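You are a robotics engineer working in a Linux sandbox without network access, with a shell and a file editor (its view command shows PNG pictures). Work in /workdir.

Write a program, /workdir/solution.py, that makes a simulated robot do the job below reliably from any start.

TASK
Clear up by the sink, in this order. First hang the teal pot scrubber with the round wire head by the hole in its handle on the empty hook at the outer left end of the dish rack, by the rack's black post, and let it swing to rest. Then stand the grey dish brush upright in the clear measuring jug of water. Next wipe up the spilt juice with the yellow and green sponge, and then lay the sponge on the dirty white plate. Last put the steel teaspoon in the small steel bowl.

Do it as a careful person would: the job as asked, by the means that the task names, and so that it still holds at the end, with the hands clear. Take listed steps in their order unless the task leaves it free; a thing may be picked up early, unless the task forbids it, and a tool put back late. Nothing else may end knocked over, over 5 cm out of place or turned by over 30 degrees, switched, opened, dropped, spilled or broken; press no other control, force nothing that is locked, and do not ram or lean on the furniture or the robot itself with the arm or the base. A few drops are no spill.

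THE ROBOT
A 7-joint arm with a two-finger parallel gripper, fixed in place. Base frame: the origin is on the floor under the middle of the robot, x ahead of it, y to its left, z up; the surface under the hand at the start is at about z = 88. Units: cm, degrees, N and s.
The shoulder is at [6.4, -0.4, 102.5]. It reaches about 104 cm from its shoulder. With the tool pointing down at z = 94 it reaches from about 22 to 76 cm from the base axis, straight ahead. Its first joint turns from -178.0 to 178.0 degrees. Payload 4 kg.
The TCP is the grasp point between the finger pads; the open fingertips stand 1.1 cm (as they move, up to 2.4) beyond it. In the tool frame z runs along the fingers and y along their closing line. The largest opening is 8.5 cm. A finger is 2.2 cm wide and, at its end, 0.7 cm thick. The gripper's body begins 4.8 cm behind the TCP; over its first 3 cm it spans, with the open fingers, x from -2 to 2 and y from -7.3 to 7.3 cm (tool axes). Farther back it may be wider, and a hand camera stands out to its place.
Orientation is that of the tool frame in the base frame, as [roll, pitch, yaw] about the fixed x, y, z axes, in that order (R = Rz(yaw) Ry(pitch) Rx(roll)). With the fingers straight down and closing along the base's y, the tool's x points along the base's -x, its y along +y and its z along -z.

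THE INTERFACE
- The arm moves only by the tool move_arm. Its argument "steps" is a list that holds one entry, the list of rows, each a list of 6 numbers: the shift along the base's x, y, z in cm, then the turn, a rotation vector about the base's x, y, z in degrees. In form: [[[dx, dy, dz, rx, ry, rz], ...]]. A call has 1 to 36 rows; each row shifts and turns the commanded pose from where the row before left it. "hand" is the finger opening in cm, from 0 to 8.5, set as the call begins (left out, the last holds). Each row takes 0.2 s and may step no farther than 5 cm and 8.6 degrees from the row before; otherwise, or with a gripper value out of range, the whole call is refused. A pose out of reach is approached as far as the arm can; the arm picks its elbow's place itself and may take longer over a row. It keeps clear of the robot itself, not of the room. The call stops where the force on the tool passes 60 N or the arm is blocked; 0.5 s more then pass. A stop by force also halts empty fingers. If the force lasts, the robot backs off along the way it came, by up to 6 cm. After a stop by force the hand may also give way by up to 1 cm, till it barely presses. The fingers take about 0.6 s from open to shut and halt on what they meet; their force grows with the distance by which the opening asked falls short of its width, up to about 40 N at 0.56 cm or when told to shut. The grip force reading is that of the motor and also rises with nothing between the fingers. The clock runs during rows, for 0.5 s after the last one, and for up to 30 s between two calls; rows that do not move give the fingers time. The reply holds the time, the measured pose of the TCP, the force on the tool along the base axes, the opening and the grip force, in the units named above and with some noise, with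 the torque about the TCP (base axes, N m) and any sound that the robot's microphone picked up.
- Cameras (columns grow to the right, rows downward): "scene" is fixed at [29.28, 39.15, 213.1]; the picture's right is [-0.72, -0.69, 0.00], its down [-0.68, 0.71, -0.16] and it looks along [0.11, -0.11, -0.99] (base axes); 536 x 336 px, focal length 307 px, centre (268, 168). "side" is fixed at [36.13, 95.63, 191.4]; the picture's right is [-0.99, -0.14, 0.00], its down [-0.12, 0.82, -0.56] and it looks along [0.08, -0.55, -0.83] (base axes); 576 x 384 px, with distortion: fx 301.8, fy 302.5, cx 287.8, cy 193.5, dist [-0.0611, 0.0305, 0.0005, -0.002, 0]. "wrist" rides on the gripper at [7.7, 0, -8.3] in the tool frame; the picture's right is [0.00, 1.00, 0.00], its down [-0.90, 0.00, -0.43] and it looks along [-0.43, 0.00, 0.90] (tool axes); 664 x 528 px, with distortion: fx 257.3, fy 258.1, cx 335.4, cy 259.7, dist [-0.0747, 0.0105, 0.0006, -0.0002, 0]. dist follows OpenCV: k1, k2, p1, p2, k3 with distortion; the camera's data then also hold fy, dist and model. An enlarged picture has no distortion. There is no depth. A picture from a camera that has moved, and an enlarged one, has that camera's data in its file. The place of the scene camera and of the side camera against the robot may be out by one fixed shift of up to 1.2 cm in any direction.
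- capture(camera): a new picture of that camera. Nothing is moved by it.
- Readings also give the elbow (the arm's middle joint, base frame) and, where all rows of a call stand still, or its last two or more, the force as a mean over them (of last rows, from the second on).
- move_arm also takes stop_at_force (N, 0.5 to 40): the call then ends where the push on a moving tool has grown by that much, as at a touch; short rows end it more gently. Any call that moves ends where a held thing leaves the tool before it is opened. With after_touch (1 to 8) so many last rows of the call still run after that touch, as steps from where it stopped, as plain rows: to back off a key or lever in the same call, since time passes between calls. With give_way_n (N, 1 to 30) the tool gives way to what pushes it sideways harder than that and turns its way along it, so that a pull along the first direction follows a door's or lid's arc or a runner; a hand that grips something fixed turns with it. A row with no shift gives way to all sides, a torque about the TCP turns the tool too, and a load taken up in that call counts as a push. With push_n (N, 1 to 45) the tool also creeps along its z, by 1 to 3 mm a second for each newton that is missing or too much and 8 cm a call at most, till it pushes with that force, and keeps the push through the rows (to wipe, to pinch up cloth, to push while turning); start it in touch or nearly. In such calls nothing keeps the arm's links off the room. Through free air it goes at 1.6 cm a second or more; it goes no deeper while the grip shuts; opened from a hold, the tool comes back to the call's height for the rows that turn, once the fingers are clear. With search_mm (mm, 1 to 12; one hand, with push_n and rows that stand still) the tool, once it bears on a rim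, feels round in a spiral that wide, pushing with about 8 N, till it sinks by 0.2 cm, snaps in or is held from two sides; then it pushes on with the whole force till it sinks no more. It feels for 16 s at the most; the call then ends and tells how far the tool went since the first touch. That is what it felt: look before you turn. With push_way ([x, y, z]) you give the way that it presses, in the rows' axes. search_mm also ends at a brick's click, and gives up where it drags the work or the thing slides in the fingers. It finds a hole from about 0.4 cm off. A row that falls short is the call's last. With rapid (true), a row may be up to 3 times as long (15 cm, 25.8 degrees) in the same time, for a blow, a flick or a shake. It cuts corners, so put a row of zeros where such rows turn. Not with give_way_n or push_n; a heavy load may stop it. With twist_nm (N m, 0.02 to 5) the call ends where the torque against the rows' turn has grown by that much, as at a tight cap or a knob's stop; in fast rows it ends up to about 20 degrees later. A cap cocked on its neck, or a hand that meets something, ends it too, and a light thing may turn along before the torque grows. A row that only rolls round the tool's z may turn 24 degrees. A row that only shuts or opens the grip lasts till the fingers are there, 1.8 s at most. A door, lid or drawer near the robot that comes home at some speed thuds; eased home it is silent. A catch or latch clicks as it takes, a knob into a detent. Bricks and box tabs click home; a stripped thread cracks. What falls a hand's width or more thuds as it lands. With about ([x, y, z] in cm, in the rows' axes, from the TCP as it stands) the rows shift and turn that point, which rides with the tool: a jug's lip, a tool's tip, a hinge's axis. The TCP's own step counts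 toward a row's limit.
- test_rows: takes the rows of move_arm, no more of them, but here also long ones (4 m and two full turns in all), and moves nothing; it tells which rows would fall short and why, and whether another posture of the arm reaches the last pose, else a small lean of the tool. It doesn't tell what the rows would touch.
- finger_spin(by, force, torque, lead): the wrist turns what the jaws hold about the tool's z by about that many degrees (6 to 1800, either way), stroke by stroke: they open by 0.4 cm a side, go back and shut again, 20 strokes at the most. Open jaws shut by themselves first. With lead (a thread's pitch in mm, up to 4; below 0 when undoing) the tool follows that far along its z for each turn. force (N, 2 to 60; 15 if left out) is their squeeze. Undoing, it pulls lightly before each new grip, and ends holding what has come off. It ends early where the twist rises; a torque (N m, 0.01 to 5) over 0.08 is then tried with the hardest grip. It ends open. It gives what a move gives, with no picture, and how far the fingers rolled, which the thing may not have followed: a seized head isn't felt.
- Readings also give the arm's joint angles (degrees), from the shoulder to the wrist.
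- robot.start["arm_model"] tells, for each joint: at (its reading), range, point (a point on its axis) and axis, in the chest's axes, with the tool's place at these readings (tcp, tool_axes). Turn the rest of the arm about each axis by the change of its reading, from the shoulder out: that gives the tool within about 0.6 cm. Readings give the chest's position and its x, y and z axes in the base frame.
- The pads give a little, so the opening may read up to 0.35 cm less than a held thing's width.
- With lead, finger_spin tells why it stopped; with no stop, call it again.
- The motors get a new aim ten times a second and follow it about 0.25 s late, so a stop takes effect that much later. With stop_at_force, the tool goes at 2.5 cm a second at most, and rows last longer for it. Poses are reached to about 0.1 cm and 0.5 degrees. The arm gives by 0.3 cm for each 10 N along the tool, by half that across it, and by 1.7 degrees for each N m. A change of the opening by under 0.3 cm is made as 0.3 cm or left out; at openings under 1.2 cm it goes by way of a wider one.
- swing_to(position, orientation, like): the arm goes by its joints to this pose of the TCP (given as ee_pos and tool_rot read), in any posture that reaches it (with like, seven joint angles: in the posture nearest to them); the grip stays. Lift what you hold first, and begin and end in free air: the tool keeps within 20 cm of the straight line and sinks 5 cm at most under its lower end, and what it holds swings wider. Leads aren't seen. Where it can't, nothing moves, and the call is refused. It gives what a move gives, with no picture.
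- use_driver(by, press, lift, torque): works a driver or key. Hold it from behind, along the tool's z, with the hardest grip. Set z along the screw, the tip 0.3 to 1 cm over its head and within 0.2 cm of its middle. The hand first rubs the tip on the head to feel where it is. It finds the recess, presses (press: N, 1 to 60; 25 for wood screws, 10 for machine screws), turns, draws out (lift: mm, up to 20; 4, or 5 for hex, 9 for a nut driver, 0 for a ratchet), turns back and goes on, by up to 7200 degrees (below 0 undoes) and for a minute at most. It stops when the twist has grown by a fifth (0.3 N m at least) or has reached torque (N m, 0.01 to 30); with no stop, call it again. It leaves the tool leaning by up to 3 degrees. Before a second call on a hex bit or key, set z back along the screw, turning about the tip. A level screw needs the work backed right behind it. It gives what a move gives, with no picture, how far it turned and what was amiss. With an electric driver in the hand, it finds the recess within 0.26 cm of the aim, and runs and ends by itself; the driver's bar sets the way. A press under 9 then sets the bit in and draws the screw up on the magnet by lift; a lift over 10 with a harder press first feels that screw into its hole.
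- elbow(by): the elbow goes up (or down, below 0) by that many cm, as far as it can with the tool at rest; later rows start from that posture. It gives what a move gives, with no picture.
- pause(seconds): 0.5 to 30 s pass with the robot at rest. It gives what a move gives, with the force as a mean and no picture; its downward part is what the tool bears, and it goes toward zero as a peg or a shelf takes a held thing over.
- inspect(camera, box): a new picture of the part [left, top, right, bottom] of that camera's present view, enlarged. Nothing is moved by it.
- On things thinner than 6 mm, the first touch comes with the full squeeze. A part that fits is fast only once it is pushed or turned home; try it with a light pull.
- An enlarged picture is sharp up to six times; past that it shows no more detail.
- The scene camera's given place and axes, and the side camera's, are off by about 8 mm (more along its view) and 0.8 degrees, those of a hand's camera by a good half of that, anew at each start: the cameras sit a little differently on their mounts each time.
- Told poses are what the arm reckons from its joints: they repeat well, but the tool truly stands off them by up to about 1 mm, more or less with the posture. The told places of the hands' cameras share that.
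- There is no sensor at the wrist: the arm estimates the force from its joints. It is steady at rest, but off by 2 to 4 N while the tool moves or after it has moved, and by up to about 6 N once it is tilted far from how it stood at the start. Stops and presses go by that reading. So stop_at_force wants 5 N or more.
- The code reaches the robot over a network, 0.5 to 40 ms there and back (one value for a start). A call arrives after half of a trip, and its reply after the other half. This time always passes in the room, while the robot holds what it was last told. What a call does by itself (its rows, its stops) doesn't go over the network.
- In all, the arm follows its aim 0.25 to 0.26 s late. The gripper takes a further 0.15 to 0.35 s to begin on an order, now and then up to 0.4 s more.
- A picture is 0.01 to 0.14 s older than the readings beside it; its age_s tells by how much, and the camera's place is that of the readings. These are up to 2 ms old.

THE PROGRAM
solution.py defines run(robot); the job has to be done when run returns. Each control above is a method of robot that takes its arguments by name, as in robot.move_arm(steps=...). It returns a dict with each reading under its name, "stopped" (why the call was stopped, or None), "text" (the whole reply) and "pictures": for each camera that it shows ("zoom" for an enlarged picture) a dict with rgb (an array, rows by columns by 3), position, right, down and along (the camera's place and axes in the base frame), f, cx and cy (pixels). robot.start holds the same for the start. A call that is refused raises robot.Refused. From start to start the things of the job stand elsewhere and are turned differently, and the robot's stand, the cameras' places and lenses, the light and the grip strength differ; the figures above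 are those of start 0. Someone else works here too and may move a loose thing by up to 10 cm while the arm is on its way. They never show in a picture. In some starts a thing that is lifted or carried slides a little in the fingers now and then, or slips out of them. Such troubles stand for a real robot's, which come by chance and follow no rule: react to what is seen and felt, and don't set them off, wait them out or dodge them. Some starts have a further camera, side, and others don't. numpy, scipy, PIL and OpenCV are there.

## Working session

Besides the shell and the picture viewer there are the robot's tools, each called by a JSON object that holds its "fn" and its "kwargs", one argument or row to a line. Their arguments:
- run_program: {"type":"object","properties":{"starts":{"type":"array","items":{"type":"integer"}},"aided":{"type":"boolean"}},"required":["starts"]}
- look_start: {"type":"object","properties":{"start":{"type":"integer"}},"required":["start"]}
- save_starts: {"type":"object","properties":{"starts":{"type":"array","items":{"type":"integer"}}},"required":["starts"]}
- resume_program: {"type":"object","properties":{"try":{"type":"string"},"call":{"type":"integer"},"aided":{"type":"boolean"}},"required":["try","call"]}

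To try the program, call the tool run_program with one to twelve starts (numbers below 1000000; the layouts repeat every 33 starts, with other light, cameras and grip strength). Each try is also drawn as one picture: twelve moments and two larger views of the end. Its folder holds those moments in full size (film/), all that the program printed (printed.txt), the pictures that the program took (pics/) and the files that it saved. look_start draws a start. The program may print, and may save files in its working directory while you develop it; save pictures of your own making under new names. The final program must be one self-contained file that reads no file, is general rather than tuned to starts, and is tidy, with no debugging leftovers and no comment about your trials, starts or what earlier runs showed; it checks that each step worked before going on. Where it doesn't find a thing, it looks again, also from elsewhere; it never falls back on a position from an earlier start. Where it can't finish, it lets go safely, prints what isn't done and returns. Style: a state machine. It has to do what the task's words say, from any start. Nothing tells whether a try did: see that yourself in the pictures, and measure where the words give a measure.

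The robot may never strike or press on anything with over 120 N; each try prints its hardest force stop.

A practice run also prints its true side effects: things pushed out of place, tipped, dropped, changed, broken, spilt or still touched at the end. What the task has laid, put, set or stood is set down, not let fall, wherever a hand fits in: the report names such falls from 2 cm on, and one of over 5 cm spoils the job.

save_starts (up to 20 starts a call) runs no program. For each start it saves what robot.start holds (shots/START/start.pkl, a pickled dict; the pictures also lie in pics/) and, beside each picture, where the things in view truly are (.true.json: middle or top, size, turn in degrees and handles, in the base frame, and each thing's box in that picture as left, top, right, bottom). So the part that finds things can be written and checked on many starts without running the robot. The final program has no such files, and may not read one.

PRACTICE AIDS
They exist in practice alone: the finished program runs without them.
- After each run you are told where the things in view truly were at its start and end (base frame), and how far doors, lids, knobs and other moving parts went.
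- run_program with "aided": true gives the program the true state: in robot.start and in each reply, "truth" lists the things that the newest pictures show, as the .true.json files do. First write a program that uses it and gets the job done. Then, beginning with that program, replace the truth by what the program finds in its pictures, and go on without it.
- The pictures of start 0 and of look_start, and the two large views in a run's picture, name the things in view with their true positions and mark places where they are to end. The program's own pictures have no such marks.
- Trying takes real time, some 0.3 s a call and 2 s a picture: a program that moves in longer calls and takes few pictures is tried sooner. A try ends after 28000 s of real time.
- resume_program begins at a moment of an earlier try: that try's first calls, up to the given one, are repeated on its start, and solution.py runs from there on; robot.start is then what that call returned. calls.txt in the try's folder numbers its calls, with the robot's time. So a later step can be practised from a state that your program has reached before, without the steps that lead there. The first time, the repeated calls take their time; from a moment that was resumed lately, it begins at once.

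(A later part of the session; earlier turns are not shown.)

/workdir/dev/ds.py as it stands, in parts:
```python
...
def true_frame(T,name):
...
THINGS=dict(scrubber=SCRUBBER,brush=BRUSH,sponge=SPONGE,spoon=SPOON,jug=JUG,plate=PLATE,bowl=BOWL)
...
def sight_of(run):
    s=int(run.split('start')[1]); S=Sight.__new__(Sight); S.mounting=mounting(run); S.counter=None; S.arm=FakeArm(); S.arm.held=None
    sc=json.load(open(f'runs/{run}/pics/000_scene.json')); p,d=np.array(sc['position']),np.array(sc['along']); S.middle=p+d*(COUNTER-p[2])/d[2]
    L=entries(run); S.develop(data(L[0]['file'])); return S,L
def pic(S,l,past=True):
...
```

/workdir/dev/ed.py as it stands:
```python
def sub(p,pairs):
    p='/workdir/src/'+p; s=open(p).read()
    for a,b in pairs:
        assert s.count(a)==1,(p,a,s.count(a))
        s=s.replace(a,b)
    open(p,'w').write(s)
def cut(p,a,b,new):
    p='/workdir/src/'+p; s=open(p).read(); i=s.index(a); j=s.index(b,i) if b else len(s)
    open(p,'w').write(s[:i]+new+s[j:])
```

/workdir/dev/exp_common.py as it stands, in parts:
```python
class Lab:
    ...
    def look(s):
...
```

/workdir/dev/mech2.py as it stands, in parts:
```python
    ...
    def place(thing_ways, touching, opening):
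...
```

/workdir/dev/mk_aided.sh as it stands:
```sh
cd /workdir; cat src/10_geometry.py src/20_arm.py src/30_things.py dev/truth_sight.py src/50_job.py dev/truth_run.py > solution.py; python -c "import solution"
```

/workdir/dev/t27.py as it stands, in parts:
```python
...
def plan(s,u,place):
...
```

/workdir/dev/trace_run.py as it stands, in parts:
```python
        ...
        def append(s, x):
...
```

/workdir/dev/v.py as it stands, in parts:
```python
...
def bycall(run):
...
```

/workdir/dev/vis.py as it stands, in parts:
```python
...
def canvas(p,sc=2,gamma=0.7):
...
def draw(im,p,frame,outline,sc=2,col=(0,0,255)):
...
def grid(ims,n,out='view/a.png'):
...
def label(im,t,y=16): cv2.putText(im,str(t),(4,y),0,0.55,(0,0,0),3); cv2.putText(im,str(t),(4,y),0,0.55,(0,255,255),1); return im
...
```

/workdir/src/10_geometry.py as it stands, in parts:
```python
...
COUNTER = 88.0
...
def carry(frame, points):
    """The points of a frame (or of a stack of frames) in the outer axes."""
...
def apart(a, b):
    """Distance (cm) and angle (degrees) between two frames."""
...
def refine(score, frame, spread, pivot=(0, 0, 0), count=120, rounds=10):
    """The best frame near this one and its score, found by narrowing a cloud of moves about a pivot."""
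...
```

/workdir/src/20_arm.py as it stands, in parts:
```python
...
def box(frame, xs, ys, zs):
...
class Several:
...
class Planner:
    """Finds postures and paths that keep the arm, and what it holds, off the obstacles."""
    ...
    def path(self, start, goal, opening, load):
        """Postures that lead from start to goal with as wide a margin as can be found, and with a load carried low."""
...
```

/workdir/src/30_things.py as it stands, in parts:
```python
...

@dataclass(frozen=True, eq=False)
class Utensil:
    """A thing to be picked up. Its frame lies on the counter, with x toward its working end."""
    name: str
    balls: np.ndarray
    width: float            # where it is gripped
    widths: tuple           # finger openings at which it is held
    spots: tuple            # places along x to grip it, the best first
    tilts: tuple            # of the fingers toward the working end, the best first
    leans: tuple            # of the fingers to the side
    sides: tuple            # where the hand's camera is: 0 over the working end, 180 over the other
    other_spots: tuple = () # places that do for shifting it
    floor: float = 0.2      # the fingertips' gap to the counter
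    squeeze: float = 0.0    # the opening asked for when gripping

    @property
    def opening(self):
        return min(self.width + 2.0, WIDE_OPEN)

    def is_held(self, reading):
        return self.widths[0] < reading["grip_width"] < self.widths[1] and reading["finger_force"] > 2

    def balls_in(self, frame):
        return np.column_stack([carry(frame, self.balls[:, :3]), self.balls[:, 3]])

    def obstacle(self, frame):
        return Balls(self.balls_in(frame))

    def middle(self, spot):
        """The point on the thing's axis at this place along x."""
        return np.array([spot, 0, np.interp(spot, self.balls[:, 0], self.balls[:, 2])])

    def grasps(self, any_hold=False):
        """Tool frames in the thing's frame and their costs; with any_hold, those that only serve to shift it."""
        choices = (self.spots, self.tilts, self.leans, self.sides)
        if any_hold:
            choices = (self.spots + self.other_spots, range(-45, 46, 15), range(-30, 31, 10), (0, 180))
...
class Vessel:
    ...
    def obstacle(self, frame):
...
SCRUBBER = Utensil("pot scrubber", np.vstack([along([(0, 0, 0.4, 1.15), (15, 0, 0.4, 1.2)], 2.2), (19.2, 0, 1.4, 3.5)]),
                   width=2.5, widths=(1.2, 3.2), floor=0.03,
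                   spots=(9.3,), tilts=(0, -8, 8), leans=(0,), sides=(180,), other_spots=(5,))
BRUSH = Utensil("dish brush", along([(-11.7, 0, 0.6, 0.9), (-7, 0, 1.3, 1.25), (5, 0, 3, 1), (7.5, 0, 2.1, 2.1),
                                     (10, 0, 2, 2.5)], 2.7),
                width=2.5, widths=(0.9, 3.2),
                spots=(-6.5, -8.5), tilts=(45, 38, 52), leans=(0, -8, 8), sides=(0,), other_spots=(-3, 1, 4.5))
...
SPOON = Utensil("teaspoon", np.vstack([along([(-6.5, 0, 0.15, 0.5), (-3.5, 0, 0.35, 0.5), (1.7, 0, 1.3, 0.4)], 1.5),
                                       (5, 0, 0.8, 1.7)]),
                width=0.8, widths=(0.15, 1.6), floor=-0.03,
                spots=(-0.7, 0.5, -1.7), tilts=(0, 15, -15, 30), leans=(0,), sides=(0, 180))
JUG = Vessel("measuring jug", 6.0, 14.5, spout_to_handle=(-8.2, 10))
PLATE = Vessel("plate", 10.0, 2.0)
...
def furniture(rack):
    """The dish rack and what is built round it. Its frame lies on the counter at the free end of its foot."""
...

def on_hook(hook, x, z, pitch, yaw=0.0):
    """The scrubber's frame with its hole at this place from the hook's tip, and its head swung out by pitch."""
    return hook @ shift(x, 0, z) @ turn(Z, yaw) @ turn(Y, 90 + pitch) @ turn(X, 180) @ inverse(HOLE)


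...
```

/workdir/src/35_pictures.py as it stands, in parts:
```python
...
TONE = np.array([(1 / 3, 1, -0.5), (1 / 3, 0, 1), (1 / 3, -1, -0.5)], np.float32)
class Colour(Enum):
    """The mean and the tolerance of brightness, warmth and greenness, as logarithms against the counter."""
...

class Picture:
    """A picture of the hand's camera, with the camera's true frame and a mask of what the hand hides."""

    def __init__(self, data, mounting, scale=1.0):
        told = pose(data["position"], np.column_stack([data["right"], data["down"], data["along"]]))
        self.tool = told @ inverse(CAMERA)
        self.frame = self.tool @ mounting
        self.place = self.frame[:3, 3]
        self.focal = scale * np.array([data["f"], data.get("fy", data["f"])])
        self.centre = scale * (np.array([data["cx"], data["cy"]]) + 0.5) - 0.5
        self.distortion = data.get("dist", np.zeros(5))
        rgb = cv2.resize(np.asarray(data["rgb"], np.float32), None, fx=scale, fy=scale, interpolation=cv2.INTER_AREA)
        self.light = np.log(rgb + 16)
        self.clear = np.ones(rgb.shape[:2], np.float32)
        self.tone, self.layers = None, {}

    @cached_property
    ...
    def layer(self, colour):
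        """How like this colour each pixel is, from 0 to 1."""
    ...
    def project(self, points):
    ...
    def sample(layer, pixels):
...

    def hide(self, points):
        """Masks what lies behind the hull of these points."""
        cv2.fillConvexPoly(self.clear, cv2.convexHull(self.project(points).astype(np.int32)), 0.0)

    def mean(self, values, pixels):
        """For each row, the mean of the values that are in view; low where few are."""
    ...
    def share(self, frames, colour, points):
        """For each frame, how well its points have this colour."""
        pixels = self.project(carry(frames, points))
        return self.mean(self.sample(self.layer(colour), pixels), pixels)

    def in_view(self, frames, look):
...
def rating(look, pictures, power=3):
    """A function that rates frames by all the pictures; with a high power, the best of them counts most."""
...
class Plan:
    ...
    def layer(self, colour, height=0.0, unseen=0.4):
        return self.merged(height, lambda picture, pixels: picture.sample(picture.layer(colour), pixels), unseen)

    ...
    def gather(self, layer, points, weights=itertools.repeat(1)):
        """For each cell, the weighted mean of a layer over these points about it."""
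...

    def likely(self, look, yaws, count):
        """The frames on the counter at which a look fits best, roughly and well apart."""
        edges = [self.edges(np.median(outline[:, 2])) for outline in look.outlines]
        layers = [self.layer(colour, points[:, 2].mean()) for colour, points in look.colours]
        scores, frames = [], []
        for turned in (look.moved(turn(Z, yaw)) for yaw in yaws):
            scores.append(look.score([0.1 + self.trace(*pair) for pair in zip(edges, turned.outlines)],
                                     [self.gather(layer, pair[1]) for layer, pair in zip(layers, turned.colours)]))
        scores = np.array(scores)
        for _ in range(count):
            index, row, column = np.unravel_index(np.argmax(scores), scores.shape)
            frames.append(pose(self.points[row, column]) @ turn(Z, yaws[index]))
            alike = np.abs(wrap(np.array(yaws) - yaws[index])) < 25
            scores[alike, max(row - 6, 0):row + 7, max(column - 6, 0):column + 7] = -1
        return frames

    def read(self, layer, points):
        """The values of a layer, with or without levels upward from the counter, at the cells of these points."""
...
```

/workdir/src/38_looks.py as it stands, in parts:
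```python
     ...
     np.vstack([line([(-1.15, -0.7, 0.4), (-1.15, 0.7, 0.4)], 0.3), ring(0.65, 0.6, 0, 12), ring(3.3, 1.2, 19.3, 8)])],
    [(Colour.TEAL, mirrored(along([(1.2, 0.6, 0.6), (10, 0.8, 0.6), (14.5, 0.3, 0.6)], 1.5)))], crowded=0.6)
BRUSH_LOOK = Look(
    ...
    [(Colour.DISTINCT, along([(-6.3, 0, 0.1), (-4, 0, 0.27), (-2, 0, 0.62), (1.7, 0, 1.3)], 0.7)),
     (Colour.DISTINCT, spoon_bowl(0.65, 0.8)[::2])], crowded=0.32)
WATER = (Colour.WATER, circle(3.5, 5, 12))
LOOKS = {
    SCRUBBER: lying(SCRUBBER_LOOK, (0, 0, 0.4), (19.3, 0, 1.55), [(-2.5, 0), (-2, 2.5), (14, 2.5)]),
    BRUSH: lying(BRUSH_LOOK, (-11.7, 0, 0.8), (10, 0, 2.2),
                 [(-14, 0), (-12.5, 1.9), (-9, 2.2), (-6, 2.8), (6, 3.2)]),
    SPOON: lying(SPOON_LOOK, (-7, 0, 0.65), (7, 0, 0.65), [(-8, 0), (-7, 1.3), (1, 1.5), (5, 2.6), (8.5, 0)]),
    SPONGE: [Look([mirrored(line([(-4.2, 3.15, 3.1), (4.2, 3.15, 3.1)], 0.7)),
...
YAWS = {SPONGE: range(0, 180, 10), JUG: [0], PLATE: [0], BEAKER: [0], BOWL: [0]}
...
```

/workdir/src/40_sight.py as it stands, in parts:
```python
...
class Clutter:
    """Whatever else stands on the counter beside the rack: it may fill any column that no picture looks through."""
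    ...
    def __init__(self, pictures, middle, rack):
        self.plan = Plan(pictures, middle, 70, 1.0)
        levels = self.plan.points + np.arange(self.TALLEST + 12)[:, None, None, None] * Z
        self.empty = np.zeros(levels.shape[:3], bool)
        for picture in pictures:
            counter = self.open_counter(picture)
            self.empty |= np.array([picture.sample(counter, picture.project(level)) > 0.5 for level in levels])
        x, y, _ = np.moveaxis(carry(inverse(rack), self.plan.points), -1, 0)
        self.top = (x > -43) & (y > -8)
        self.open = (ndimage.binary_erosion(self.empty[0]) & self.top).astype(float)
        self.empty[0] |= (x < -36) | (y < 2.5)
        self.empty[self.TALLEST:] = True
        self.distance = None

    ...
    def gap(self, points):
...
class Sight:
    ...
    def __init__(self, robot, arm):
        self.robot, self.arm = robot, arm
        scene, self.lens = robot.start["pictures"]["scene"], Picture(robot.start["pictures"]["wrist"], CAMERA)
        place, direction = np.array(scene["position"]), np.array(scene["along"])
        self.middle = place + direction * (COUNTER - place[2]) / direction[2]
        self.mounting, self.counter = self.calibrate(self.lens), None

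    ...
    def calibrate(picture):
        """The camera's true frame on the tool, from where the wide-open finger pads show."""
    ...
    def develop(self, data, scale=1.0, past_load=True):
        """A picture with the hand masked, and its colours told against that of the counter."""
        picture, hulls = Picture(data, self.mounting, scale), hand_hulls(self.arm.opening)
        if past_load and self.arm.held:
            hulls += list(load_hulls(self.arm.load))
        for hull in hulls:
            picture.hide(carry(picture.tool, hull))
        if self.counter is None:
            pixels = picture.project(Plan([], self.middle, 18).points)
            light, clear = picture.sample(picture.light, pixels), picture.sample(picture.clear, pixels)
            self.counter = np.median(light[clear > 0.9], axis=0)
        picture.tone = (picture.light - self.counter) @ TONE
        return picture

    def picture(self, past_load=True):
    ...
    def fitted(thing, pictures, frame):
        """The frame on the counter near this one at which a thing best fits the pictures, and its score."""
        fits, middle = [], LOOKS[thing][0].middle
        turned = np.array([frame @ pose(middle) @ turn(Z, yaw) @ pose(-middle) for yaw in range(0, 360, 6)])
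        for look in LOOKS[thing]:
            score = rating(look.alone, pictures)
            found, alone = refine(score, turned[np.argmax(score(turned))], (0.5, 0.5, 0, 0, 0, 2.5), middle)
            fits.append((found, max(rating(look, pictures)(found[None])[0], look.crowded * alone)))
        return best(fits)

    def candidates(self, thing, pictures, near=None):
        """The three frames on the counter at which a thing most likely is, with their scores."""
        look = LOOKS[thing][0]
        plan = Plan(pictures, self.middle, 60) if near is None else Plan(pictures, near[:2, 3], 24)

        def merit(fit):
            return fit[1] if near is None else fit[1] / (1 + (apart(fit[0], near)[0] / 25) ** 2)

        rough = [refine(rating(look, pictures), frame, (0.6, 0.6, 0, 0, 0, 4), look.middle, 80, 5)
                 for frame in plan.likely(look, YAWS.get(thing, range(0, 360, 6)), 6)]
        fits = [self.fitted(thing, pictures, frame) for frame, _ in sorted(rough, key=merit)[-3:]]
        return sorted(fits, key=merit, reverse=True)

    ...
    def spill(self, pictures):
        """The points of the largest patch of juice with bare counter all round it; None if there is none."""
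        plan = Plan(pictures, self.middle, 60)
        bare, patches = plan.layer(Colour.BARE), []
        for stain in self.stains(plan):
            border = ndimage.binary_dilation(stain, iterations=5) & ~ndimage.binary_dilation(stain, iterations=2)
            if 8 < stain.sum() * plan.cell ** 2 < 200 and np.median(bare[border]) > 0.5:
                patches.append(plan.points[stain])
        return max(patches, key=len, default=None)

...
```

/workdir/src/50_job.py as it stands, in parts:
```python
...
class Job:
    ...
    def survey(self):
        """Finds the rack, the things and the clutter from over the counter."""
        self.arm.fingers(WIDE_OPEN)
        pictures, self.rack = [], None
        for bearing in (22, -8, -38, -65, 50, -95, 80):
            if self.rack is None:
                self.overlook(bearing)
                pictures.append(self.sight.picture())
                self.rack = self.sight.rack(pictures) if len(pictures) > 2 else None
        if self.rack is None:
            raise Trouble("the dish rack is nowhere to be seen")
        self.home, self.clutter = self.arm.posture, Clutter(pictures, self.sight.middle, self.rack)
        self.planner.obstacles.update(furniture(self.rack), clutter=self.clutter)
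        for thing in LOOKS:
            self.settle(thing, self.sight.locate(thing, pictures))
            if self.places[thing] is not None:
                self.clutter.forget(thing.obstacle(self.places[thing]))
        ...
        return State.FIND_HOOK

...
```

View /workdir/view/a.png

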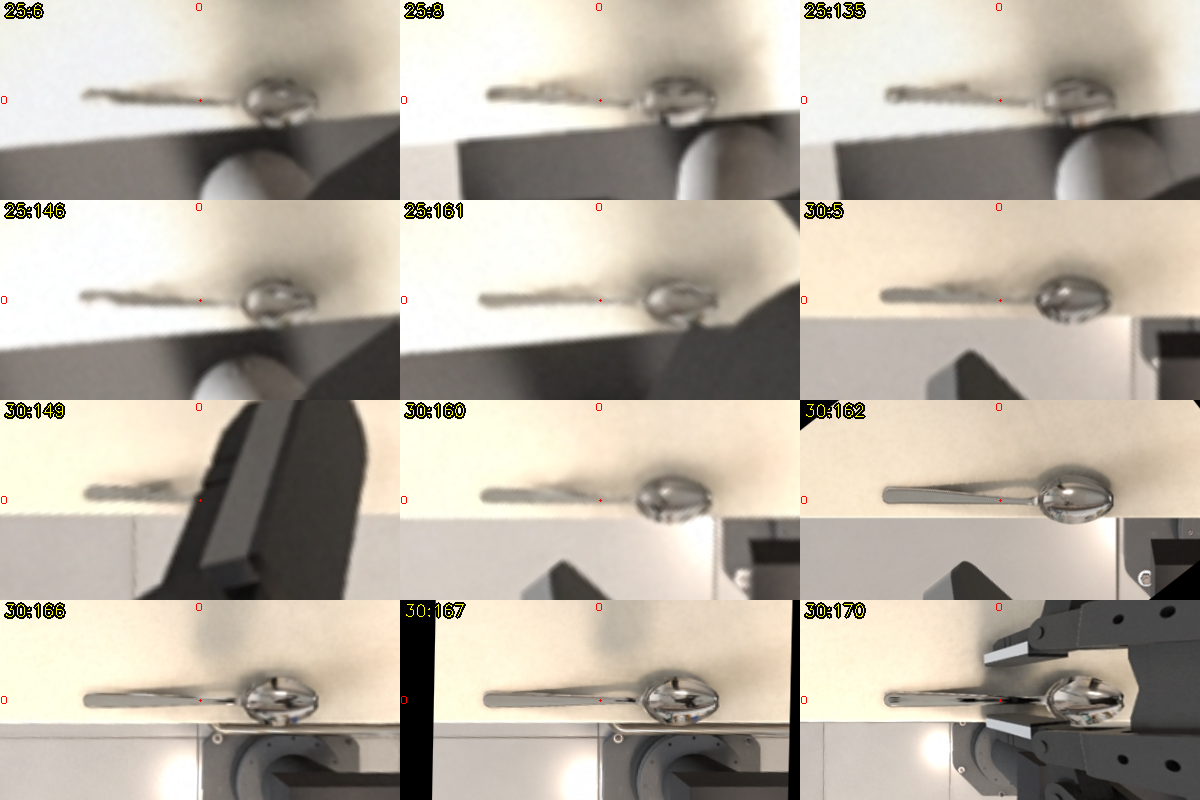

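```bash
cd /workdir/dev; cat > /tmp/e.py <<'E'
from ed import *
cut('35_pictures.py','@dataclass(frozen=True, eq=False)\nclass Look:','class Picture:','''@dataclass(frozen=True, eq=False)
class Look:
    """How a thing shows in a picture: outlines that all have to be there, and points of known colours."""
    outlines: list
    colours: list = ()
    flat: bool = True       # its outlines tell little when they are seen edge-on
    odds: float = 1.0
    crowded: float = 0.0    # the share of its score that it keeps where the counter round it is not bare

    @property
    def middle(self):
        return np.vstack(self.outlines)[:, :3].mean(axis=0)

    @property
    def reach(self):
        return np.linalg.norm(np.vstack(self.outlines)[:, :3] - self.middle, axis=1).max()

    @property
    def alone(self):
        """The look without the counter round it."""
        return replace(self, colours=[pair for pair in self.colours if pair[0] is not Colour.BARE])

    def moved(self, frame):
        outlines = [np.hstack([carry(frame, rows[:, :3]), rows[:, 3:6] @ frame[:3, :3].T, rows[:, 6:]])
                    for rows in self.outlines]
        return replace(self, outlines=outlines, colours=[(colour, carry(frame, at)) for colour, at in self.colours])

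    def score(self, fits, shares):
        """One score, up to about 1, from how well each outline fits and each colour is met."""
        edges = np.prod([np.clip(fit, 0, 1.2) + 0.05 for fit in fits], axis=0) ** (1 / len(fits))
        own, around = (np.prod([0.2 + 0.8 * share for (colour, _), share in zip(self.colours, shares)
                                if (colour is Colour.BARE) == bare], axis=0) for bare in (False, True))
        return self.odds * edges * own * np.maximum(around, self.crowded)


''')
sub('35_pictures.py',[("def likely(self, look, yaws, count):","def likely(self, look, yaws, count, allowed=True):"),
("        scores = np.array(scores)\n","        scores = np.array(scores) * allowed\n")])
sub('40_sight.py',[("""            found, alone = refine(score, turned[np.argmax(score(turned))], (0.5, 0.5, 0, 0, 0, 2.5), middle)
            fits.append((found, max(rating(look, pictures)(found[None])[0], look.crowded * alone)))
""","""            found = refine(score, turned[np.argmax(score(turned))], (0.5, 0.5, 0, 0, 0, 2.5), middle)[0]
            fits.append((found, rating(look, pictures)(found[None])[0]))
"""),
("self.mounting, self.counter = self.calibrate(self.lens), None","self.mounting, self.counter, self.worktop = self.calibrate(self.lens), None, None"),
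("    def candidates(self",'''    def exposed(self, plan, pictures):
        """The cells of a plan where something may lie on the counter that is not hidden in all the pictures."""
        obstacles = self.arm.planner.obstacles
        rays = [(picture.place - plan.points) / (picture.place[2] - COUNTER) for picture in pictures]
        steps = np.array([plan.points + height * np.array(rays) for height in (7, 11, 15)])
        seen = (Several(obstacles.values()).gap(steps) > 0).all(axis=0).any(axis=0)
        return seen & (self.worktop.gap(plan.points) < 2) & (obstacles["foot"].gap(plan.points) > 0.5)

    def candidates(self'''),
("""        rough = [refine(rating(look, pictures), frame, (0.6, 0.6, 0, 0, 0, 4), look.middle, 80, 5)
                 for frame in plan.likely(look, YAWS.get(thing, range(0, 360, 6)), 6)]
""","""        allowed = isinstance(thing, Vessel) or self.exposed(plan, pictures)
        rough = [refine(rating(look, pictures), frame, (0.6, 0.6, 0, 0, 0, 4), look.middle, 80, 5)
                 for frame in plan.likely(look, YAWS.get(thing, range(0, 360, 6)), 6, allowed)]
"""),("self.top = (x > -43) & (y > -8)","self.top = worktop(rack).gap(self.plan.points) == 0"),
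("& self.top).astype(float)","& ndimage.binary_erosion(self.top, iterations=2)).astype(float)")])
sub('30_things.py',[("def on_hook(",'''def worktop(rack):
    """The counter from its front edge to the wall, on the side of the sink where the things lie."""
    return box(rack, (-45.5, 27.5), (-8, 100), (0, COUNTER))


def on_hook(''')])
sub('38_looks.py',[("crowded=0.32","crowded=0.6")])
sub('50_job.py',[("        self.planner.obstacles.update(furniture(self.rack), clutter=self.clutter)\n","        self.planner.obstacles.update(furniture(self.rack), clutter=self.clutter)\n        self.sight.worktop = worktop(self.rack)\n")])
E
python /tmp/e.py; cat > t30.py <<'E'
# replay of searches with the survey's clutter: t30.py thing runs...
from v import *
import vis
def room(run):
    S,_=sight_of(run); L=bycall(run); P=[pic(S,l) for l in L if 'survey' in l['stack'][:1] or l['stack'][:1]==['overlook']][:3] or [pic(S,l) for l in L[:3]]
    rack=S.rack(P); C=Clutter(P,S.middle,rack); S.worktop=worktop(rack); S.arm.planner=Planner(None); S.arm.planner.obstacles.update(furniture(rack),clutter=C)
    return S,L,P,rack
if __name__=='__main__':
  th=THINGS[sys.argv[1]]; m=LOOKS[th][0].middle; worst=[]
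  for run in sorted(os.path.basename(os.path.dirname(f)) for f in glob.glob('runs/*/log*.json')):
    if not any(run.startswith(a) for a in sys.argv[2:]): continue
    S,L,P,rack=room(run); T=true_frame({**L[5]['known'],**L[2]['known']},th.name)
    if T is None: continue
    J=true_frame(L[-1]['known'],'measuring jug'); o=[]
    for Q in [P]+[[p] for p in P]:
        c=S.candidates(th,Q); d=[np.linalg.norm(carry(f,m)-carry(T,m)) for f,s in c]
        ts=max([s for (f,s),x in zip(c,d) if x<2]+[0]); fs=max([(s,i) for i,((f,s),x) in enumerate(zip(c,d)) if x>5]+[(0,0)]); o.append('%.2f/%.2f'%(ts,fs[0]))
        if len(Q)==1: worst=sorted(worst+[(fs[0],c[fs[1]][0],Q[0])],key=lambda x:-x[0])[:12]
        S.arm.planner.obstacles['jug']=JUG.obstacle(J)
    print(run[9:],*o,end=' | ')
  ims=[]
  for s,f,p in worst:
    im=canvas(p,1,1)
    for o in LOOKS[th][0].outlines: draw(im,p,f,o[::2],1)
    u,v=np.clip(p.project(carry(f,m)).astype(int),0,(663,527)); im=cv2.copyMakeBorder(im,80,80,80,80,0)[v:v+160,u:u+160]; ims.append(label(im,'%.2f'%s))
  grid(ims,6,'view/%s.png'%sys.argv[2])
E
export OMP_NUM_THREADS=1 OPENBLAS_NUM_THREADS=1; python t30.py spoon 028 025 023 > /tmp/a.txt 2>&1 & python t30.py spoon 018 017 > /tmp/b.txt 2>&1; wait; cat /tmp/a.txt /tmp/b.txt; python -c "
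import cv2,numpy as np
cv2.imwrite('/workdir/view/a.png',np.vstack([cv2.imread('/workdir/view/%s.png'%n) for n in('028','018')]))"
```

```text
Traceback (most recent call last):
  File "/workdir/dev/t30.py", line 12, in <module>
    S,L,P,rack=room(run); T=true_frame({**L[5]['known'],**L[2]['known']},th.name)
               ~~~~^^^^^
  File "/workdir/dev/t30.py", line 6, in room
    rack=S.rack(P); C=Clutter(P,S.middle,rack); S.worktop=worktop(rack); S.arm.planner=Planner(None); S.arm.planner.obstacles.update(furniture(rack),clutter=C)
                                                          ^^^^^^^
NameError: name 'worktop' is not defined
Traceback (most recent call last):
  File "/workdir/dev/t30.py", line 12, in <module>
    S,L,P,rack=room(run); T=true_frame({**L[5]['known'],**L[2]['known']},th.name)
               ~~~~^^^^^
  File "/workdir/dev/t30.py", line 6, in room
    rack=S.rack(P); C=Clutter(P,S.middle,rack); S.worktop=worktop(rack); S.arm.planner=Planner(None); S.arm.planner.obstacles.update(furniture(rack),clutter=C)
                                                          ^^^^^^^
NameError: name 'worktop' is not definedTraceback (most recent call last):
  File "/tmp/e.py", line 1, in <module>
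    from ed import *
ModuleNotFoundError: No module named 'ed'
[ WARN:0@0.010] global loadsave.cpp:275 findDecoder imread_('/workdir/view/028.png'): can't open/read file: check file path/integrity
[ WARN:0@0.010] global loadsave.cpp:275 findDecoder imread_('/workdir/view/018.png'): can't open/read file: check file path/integrity
Traceback (most recent call last):
  File "<string>", line 3, in <module>
    cv2.imwrite('/workdir/view/a.png',np.vstack([cv2.imread('/workdir/view/%s.png'%n) for n in('028','018')]))
    ~~~~~~~~~~~^^^^^^^^^^^^^^^^^^^^^^^^^^^^^^^^^^^^^^^^^^^^^^^^^^^^^^^^^^^^^^^^^^^^^^^^^^^^^^^^^^^^^^^^^^^^^^^
cv2.error: OpenCV(4.12.0) :-1: error: (-5:Bad argument) in function 'imwrite'
> Overload resolution failed:
>  - img data type = object is not supported
>  - Expected Ptr<cv::UMat> for argument 'img'
```

View /workdir/view/a.png

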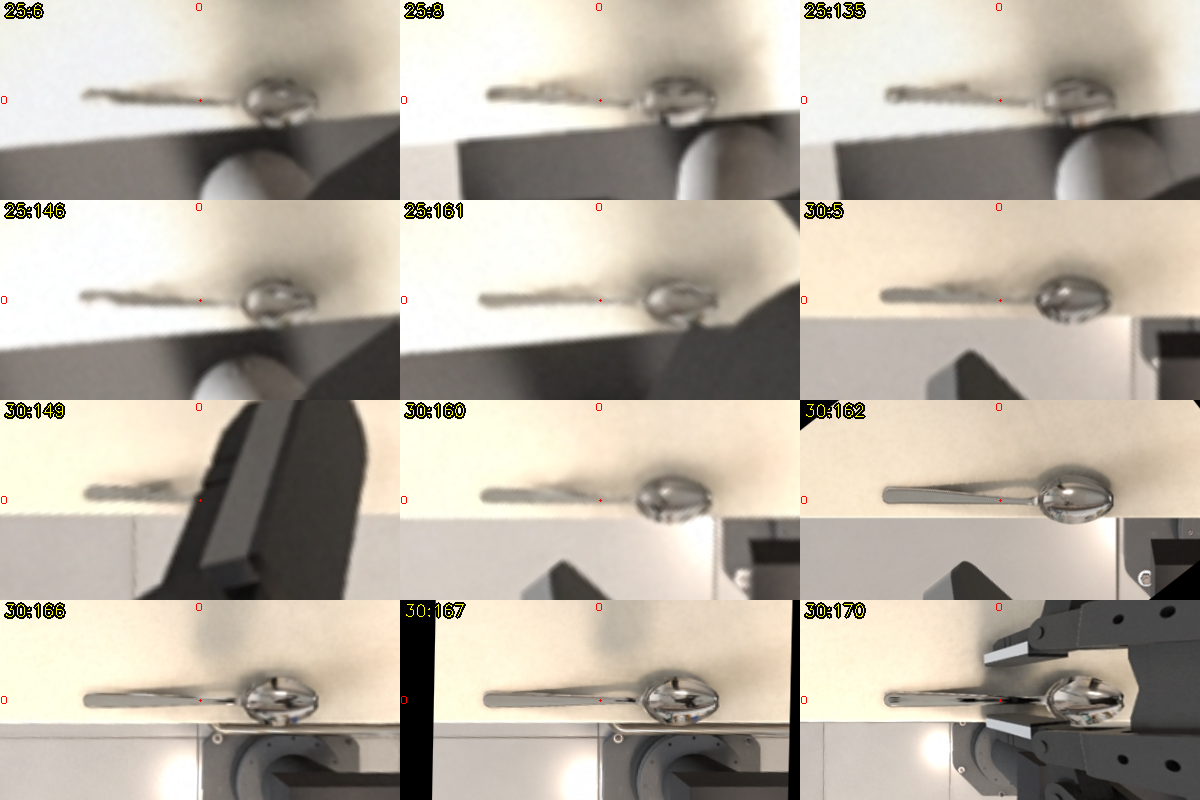

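```bash
cd /workdir/dev; PYTHONPATH=. python /tmp/e.py; cat > r30.sh <<'E'
export OMP_NUM_THREADS=1 OPENBLAS_NUM_THREADS=1; python t30.py $1 028 025 023 > /tmp/a.txt 2>&1 & python t30.py $1 018 017 > /tmp/b.txt 2>&1; wait; cat /tmp/a.txt /tmp/b.txt; python -c "
import cv2,numpy as np
cv2.imwrite('/workdir/view/a.png',np.vstack([cv2.imread('/workdir/view/%s.png'%n) for n in('028','018')]))"
E
sh r30.sh spoon
```

```text
0 0.38/0.22 0.34/0.19 0.00/0.15 0.00/0.18 | 1 0.48/0.21 0.48/0.21 0.00/0.17 0.00/0.25 | 3 0.46/0.28 0.45/0.22 0.00/0.19 0.00/0.22 | 10 0.47/0.22 0.45/0.19 0.00/0.17 0.00/0.19 | 12 0.24/0.21 0.24/0.18 0.00/0.20 0.00/0.19 | 13 0.38/0.27 0.38/0.21 0.00/0.20 0.00/0.23 | 14 0.41/0.24 0.41/0.18 0.00/0.20 0.00/0.18 | 3 0.47/0.26 0.47/0.21 0.00/0.19 0.00/0.22 | 5 0.28/0.23 0.23/0.23 0.22/0.21 0.00/0.24 | 13 0.38/0.25 0.38/0.21 0.00/0.21 0.00/0.20 | 22 0.36/0.22 0.29/0.22 0.30/0.20 0.00/0.20 | 23 0.46/0.22 0.39/0.22 0.36/0.20 0.00/0.19 | 25 0.17/0.19 0.00/0.20 0.00/0.24 0.00/0.17 | 27 0.32/0.25 0.31/0.18 0.26/0.20 0.00/0.21 | 28 0.35/0.22 0.22/0.16 0.00/0.19 0.00/0.22 | 30 0.28/0.21 0.28/0.21 0.00/0.18 0.00/0.21 | 32 0.51/0.24 0.47/0.23 0.33/0.20 0.00/0.21 | 5 0.28/0.23 0.00/0.24 0.22/0.20 0.00/0.25 | 0 0.39/0.22 0.33/0.19 0.00/0.16 0.00/0.16 | 4 0.32/0.33 0.25/0.19 0.26/0.31 0.24/0.26 | 6 0.37/0.22 0.37/0.21 0.00/0.20 0.00/0.21 | 11 0.32/0.21 0.32/0.20 0.00/0.19 0.00/0.18 | 15 0.48/0.28 0.44/0.22 0.33/0.19 0.00/0.17 | 18 0.24/0.25 0.00/0.20 0.20/0.20 0.00/0.27 | 19 0.33/0.25 0.33/0.19 0.00/0.17 0.00/0.19 | 2 0.35/0.23 0.35/0.21 0.00/0.17 0.00/0.18 | 20 0.45/0.27 0.44/0.21 0.00/0.19 0.00/0.22 | 24 0.49/0.27 0.35/0.21 0.45/0.19 0.00/0.20 | 26 0.50/0.21 0.38/0.20 0.47/0.15 0.00/0.17 | 29 0.00/0.25 0.00/0.16 0.00/0.23 0.00/0.22 | 31 0.42/0.21 0.34/0.18 0.39/0.20 0.00/0.21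 | 7 0.41/0.27 0.41/0.21 0.00/0.22 0.00/0.24 | 9 0.53/0.18 0.40/0.21 0.43/0.20 0.00/0.21 | 
```

View /workdir/view/a.png

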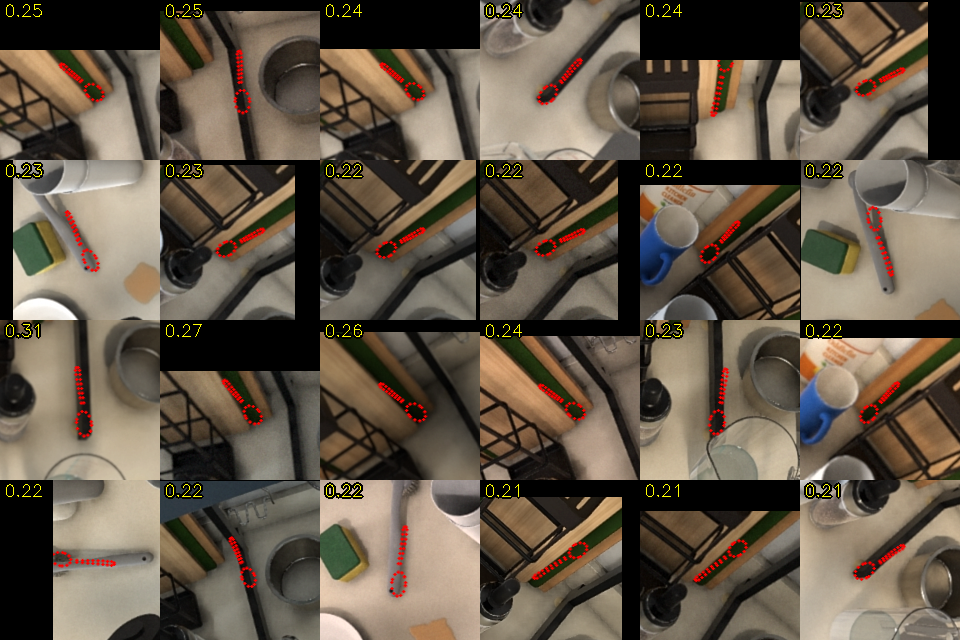

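```bash
cd /workdir/dev; cat > /tmp/e.py <<'E'
from ed import *
sub('35_pictures.py',[("def likely(self, look, yaws, count, allowed=True):\n        \"\"\"The frames on the counter at which a look fits best, roughly and well apart.\"\"\"",
"def likely(self, look, yaws, count, allowed=None):\n        \"\"\"The frames on the counter, or on its allowed cells, at which a look fits best, roughly and well apart.\"\"\""),
("""        scores = np.array(scores) * allowed
""","""            if allowed is not None:
                scores[-1] *= np.maximum(2 * self.gather(allowed, np.vstack(turned.outlines)[::5]) - 1, 0)
        scores = np.array(scores)
"""),
("        self.tone, self.layers = None, {}\n","        self.glare = (rgb.max(axis=2) > 248).astype(np.float32)\n        self.tone, self.worktop, self.layers = None, None, {}\n"),
("    def hide(self, points):",'''    def like(self, colour, points, pixels):
        """How like this colour the points are. Where the counter glares or has ended, nothing is seen to lie on it."""
        values = self.sample(self.layer(colour), pixels)
        if colour is Colour.BARE and self.worktop:
            values = np.maximum(values, 0.9 * np.maximum(self.sample(self.glare, pixels), self.worktop.gap(points) > 0))
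        return values

    def hide(self, points):'''),
("""        pixels = self.project(carry(frames, points))
        return self.mean(self.sample(self.layer(colour), pixels), pixels)
""","""        points = carry(frames, points)
        pixels = self.project(points)
        return self.mean(self.like(colour, points, pixels), pixels)
"""),
("picture.sample(picture.layer(colour), pixels), unseen)","picture.like(colour, self.points, pixels), unseen)")])
cut('40_sight.py','    def exposed(self','    def candidates(self','''    def exposed(self, thing, plan, pictures):
        """The cells of a plan on which a thing can lie, and which no other thing hides in all the pictures."""
        others = {name: obstacle for name, obstacle in self.arm.planner.obstacles.items() if name != thing.name}
        known = Several([obstacle for name, obstacle in others.items() if name not in ("clutter", PLATE.name)])
        rays = np.array([(picture.place - plan.points) / (picture.place[2] - COUNTER) for picture in pictures])
        seen = known.gap(plan.points + 2.5 * rays) > 1
        for height in (7, 11, 15):
            seen &= Several(others.values()).gap(plan.points + height * rays) > 0
        return seen.any(axis=0) & (self.worktop.gap(plan.points) < 1) & (others["wall"].gap(plan.points) > 11)

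''')
sub('40_sight.py',[("allowed = isinstance(thing, Vessel) or self.exposed(plan, pictures)","allowed = self.exposed(thing, plan, pictures) if isinstance(thing, Utensil) else None"),
("        picture.tone = (picture.light - self.counter) @ TONE\n","        picture.tone, picture.worktop = (picture.light - self.counter) @ TONE, self.worktop\n"),
("""        bare, patches = plan.layer(Colour.BARE), []
""","""        bare, patches = plan.layer(Colour.BARE) * (self.worktop.gap(plan.points) == 0), []
""")])
sub('38_looks.py',[("(0.65, 0.8)[::2])], crowded=0.6","(0.65, 0.8)[::2])], crowded=0.4"),
("""LOOKS = {
    SCRUBBER:""","""LOOKS = {
    SCRUBBER:""")])
sub('50_job.py',[("        self.sight.worktop = worktop(self.rack)\n","        for seeing in (self.sight, *pictures):\n            seeing.worktop = worktop(self.rack)\n")])
s=open('t30.py').read().replace("    return S,L,P,rack","    for p in P: p.worktop=S.worktop\n    return S,L,P,rack").replace("    J=true_frame","""    for u in (SCRUBBER,BRUSH):
        F=true_frame({**L[5]['known'],**L[2]['known']},u.name)
        if u is not th and F is not None and th is SPOON: S.arm.planner.obstacles[u.name]=u.obstacle(F)
    J=true_frame""")
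open('t30.py','w').write(s)
s=open('ds.py').read().replace("S.counter=None;","S.counter=S.worktop=None;"); open('ds.py','w').write(s)
E
PYTHONPATH=. python /tmp/e.py; sed -i 's/(0.65, 0.8)\[::2\])\], crowded=0.6/XX/' ../src/38_looks.py; grep -n crowded ../src/38_looks.py; sh r30.sh spoon
```

```text
35:    [(Colour.TEAL, mirrored(along([(1.2, 0.6, 0.6), (10, 0.8, 0.6), (14.5, 0.3, 0.6)], 1.5)))], crowded=0.6)
40:    [(Colour.GREY, mirrored(along([(-10, 0.5, 1), (-4, 0.5, 1.8), (7, 0.25, 3)], 1.5)))], crowded=0.55)
46:     (Colour.DISTINCT, spoon_bowl(0.65, 0.8)[::2])], crowded=0.4)
0 0.38/0.17 0.34/0.16 0.00/0.16 0.00/0.15 | 1 0.48/0.13 0.48/0.17 0.00/0.21 0.00/0.17 | 3 0.46/0.22 0.45/0.18 0.00/0.16 0.00/0.22 | 10 0.47/0.15 0.45/0.11 0.00/0.20 0.00/0.14 | 12 0.26/0.22 0.26/0.22 0.00/0.14 0.00/0.19 | 13 0.38/0.26 0.38/0.27 0.00/0.19 0.00/0.23 | 14 0.41/0.22 0.41/0.18 0.00/0.14 0.00/0.22 | 3 0.47/0.23 0.47/0.17 0.00/0.17 0.00/0.22 | 5 0.29/0.22 0.23/0.11 0.23/0.10 0.00/0.21 | 13 0.38/0.24 0.38/0.26 0.00/0.18 0.00/0.24 | 22 0.41/0.20 0.33/0.09 0.32/0.13 0.00/0.21 | 23 0.48/0.21 0.40/0.00 0.38/0.12 0.00/0.21 | 25 0.20/0.24 0.16/0.13 0.17/0.15 0.00/0.13 | 27 0.36/0.23 0.35/0.16 0.29/0.17 0.00/0.21 | 28 0.38/0.19 0.28/0.19 0.00/0.19 0.00/0.18 | 30 0.35/0.29 0.35/0.25 0.00/0.16 0.00/0.27 | 32 0.51/0.22 0.47/0.12 0.33/0.16 0.00/0.21 | 5 0.29/0.20 0.23/0.11 0.25/0.10 0.00/0.20 | 0 0.39/0.16 0.33/0.15 0.00/0.16 0.00/0.15 | 4 0.29/0.18 0.19/0.13 0.25/0.15 0.24/0.14 | 6 0.37/0.14 0.37/0.12 0.00/0.12 0.00/0.18 | 11 0.33/0.20 0.33/0.08 0.00/0.13 0.00/0.19 | 15 0.53/0.15 0.49/0.17 0.37/0.15 0.00/0.17 | 18 0.27/0.20 0.23/0.15 0.22/0.14 0.00/0.18 | 19 0.33/0.18 0.33/0.14 0.00/0.16 0.00/0.18 | 2 0.35/0.22 0.35/0.17 0.00/0.14 0.00/0.21 | 20 0.45/0.21 0.44/0.18 0.00/0.13 0.00/0.19 | 24 0.58/0.16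 0.46/0.13 0.49/0.26 0.00/0.17 | 26 0.52/0.14 0.43/0.14 0.47/0.13 0.00/0.15 | 29 0.17/0.17 0.17/0.11 0.14/0.13 0.15/0.14 | 31 0.42/0.19 0.34/0.00 0.39/0.18 0.00/0.21 | 7 0.41/0.25 0.41/0.14 0.00/0.19 0.00/0.22 | 9 0.57/0.23 0.47/0.10 0.43/0.15 0.00/0.20 | 
```

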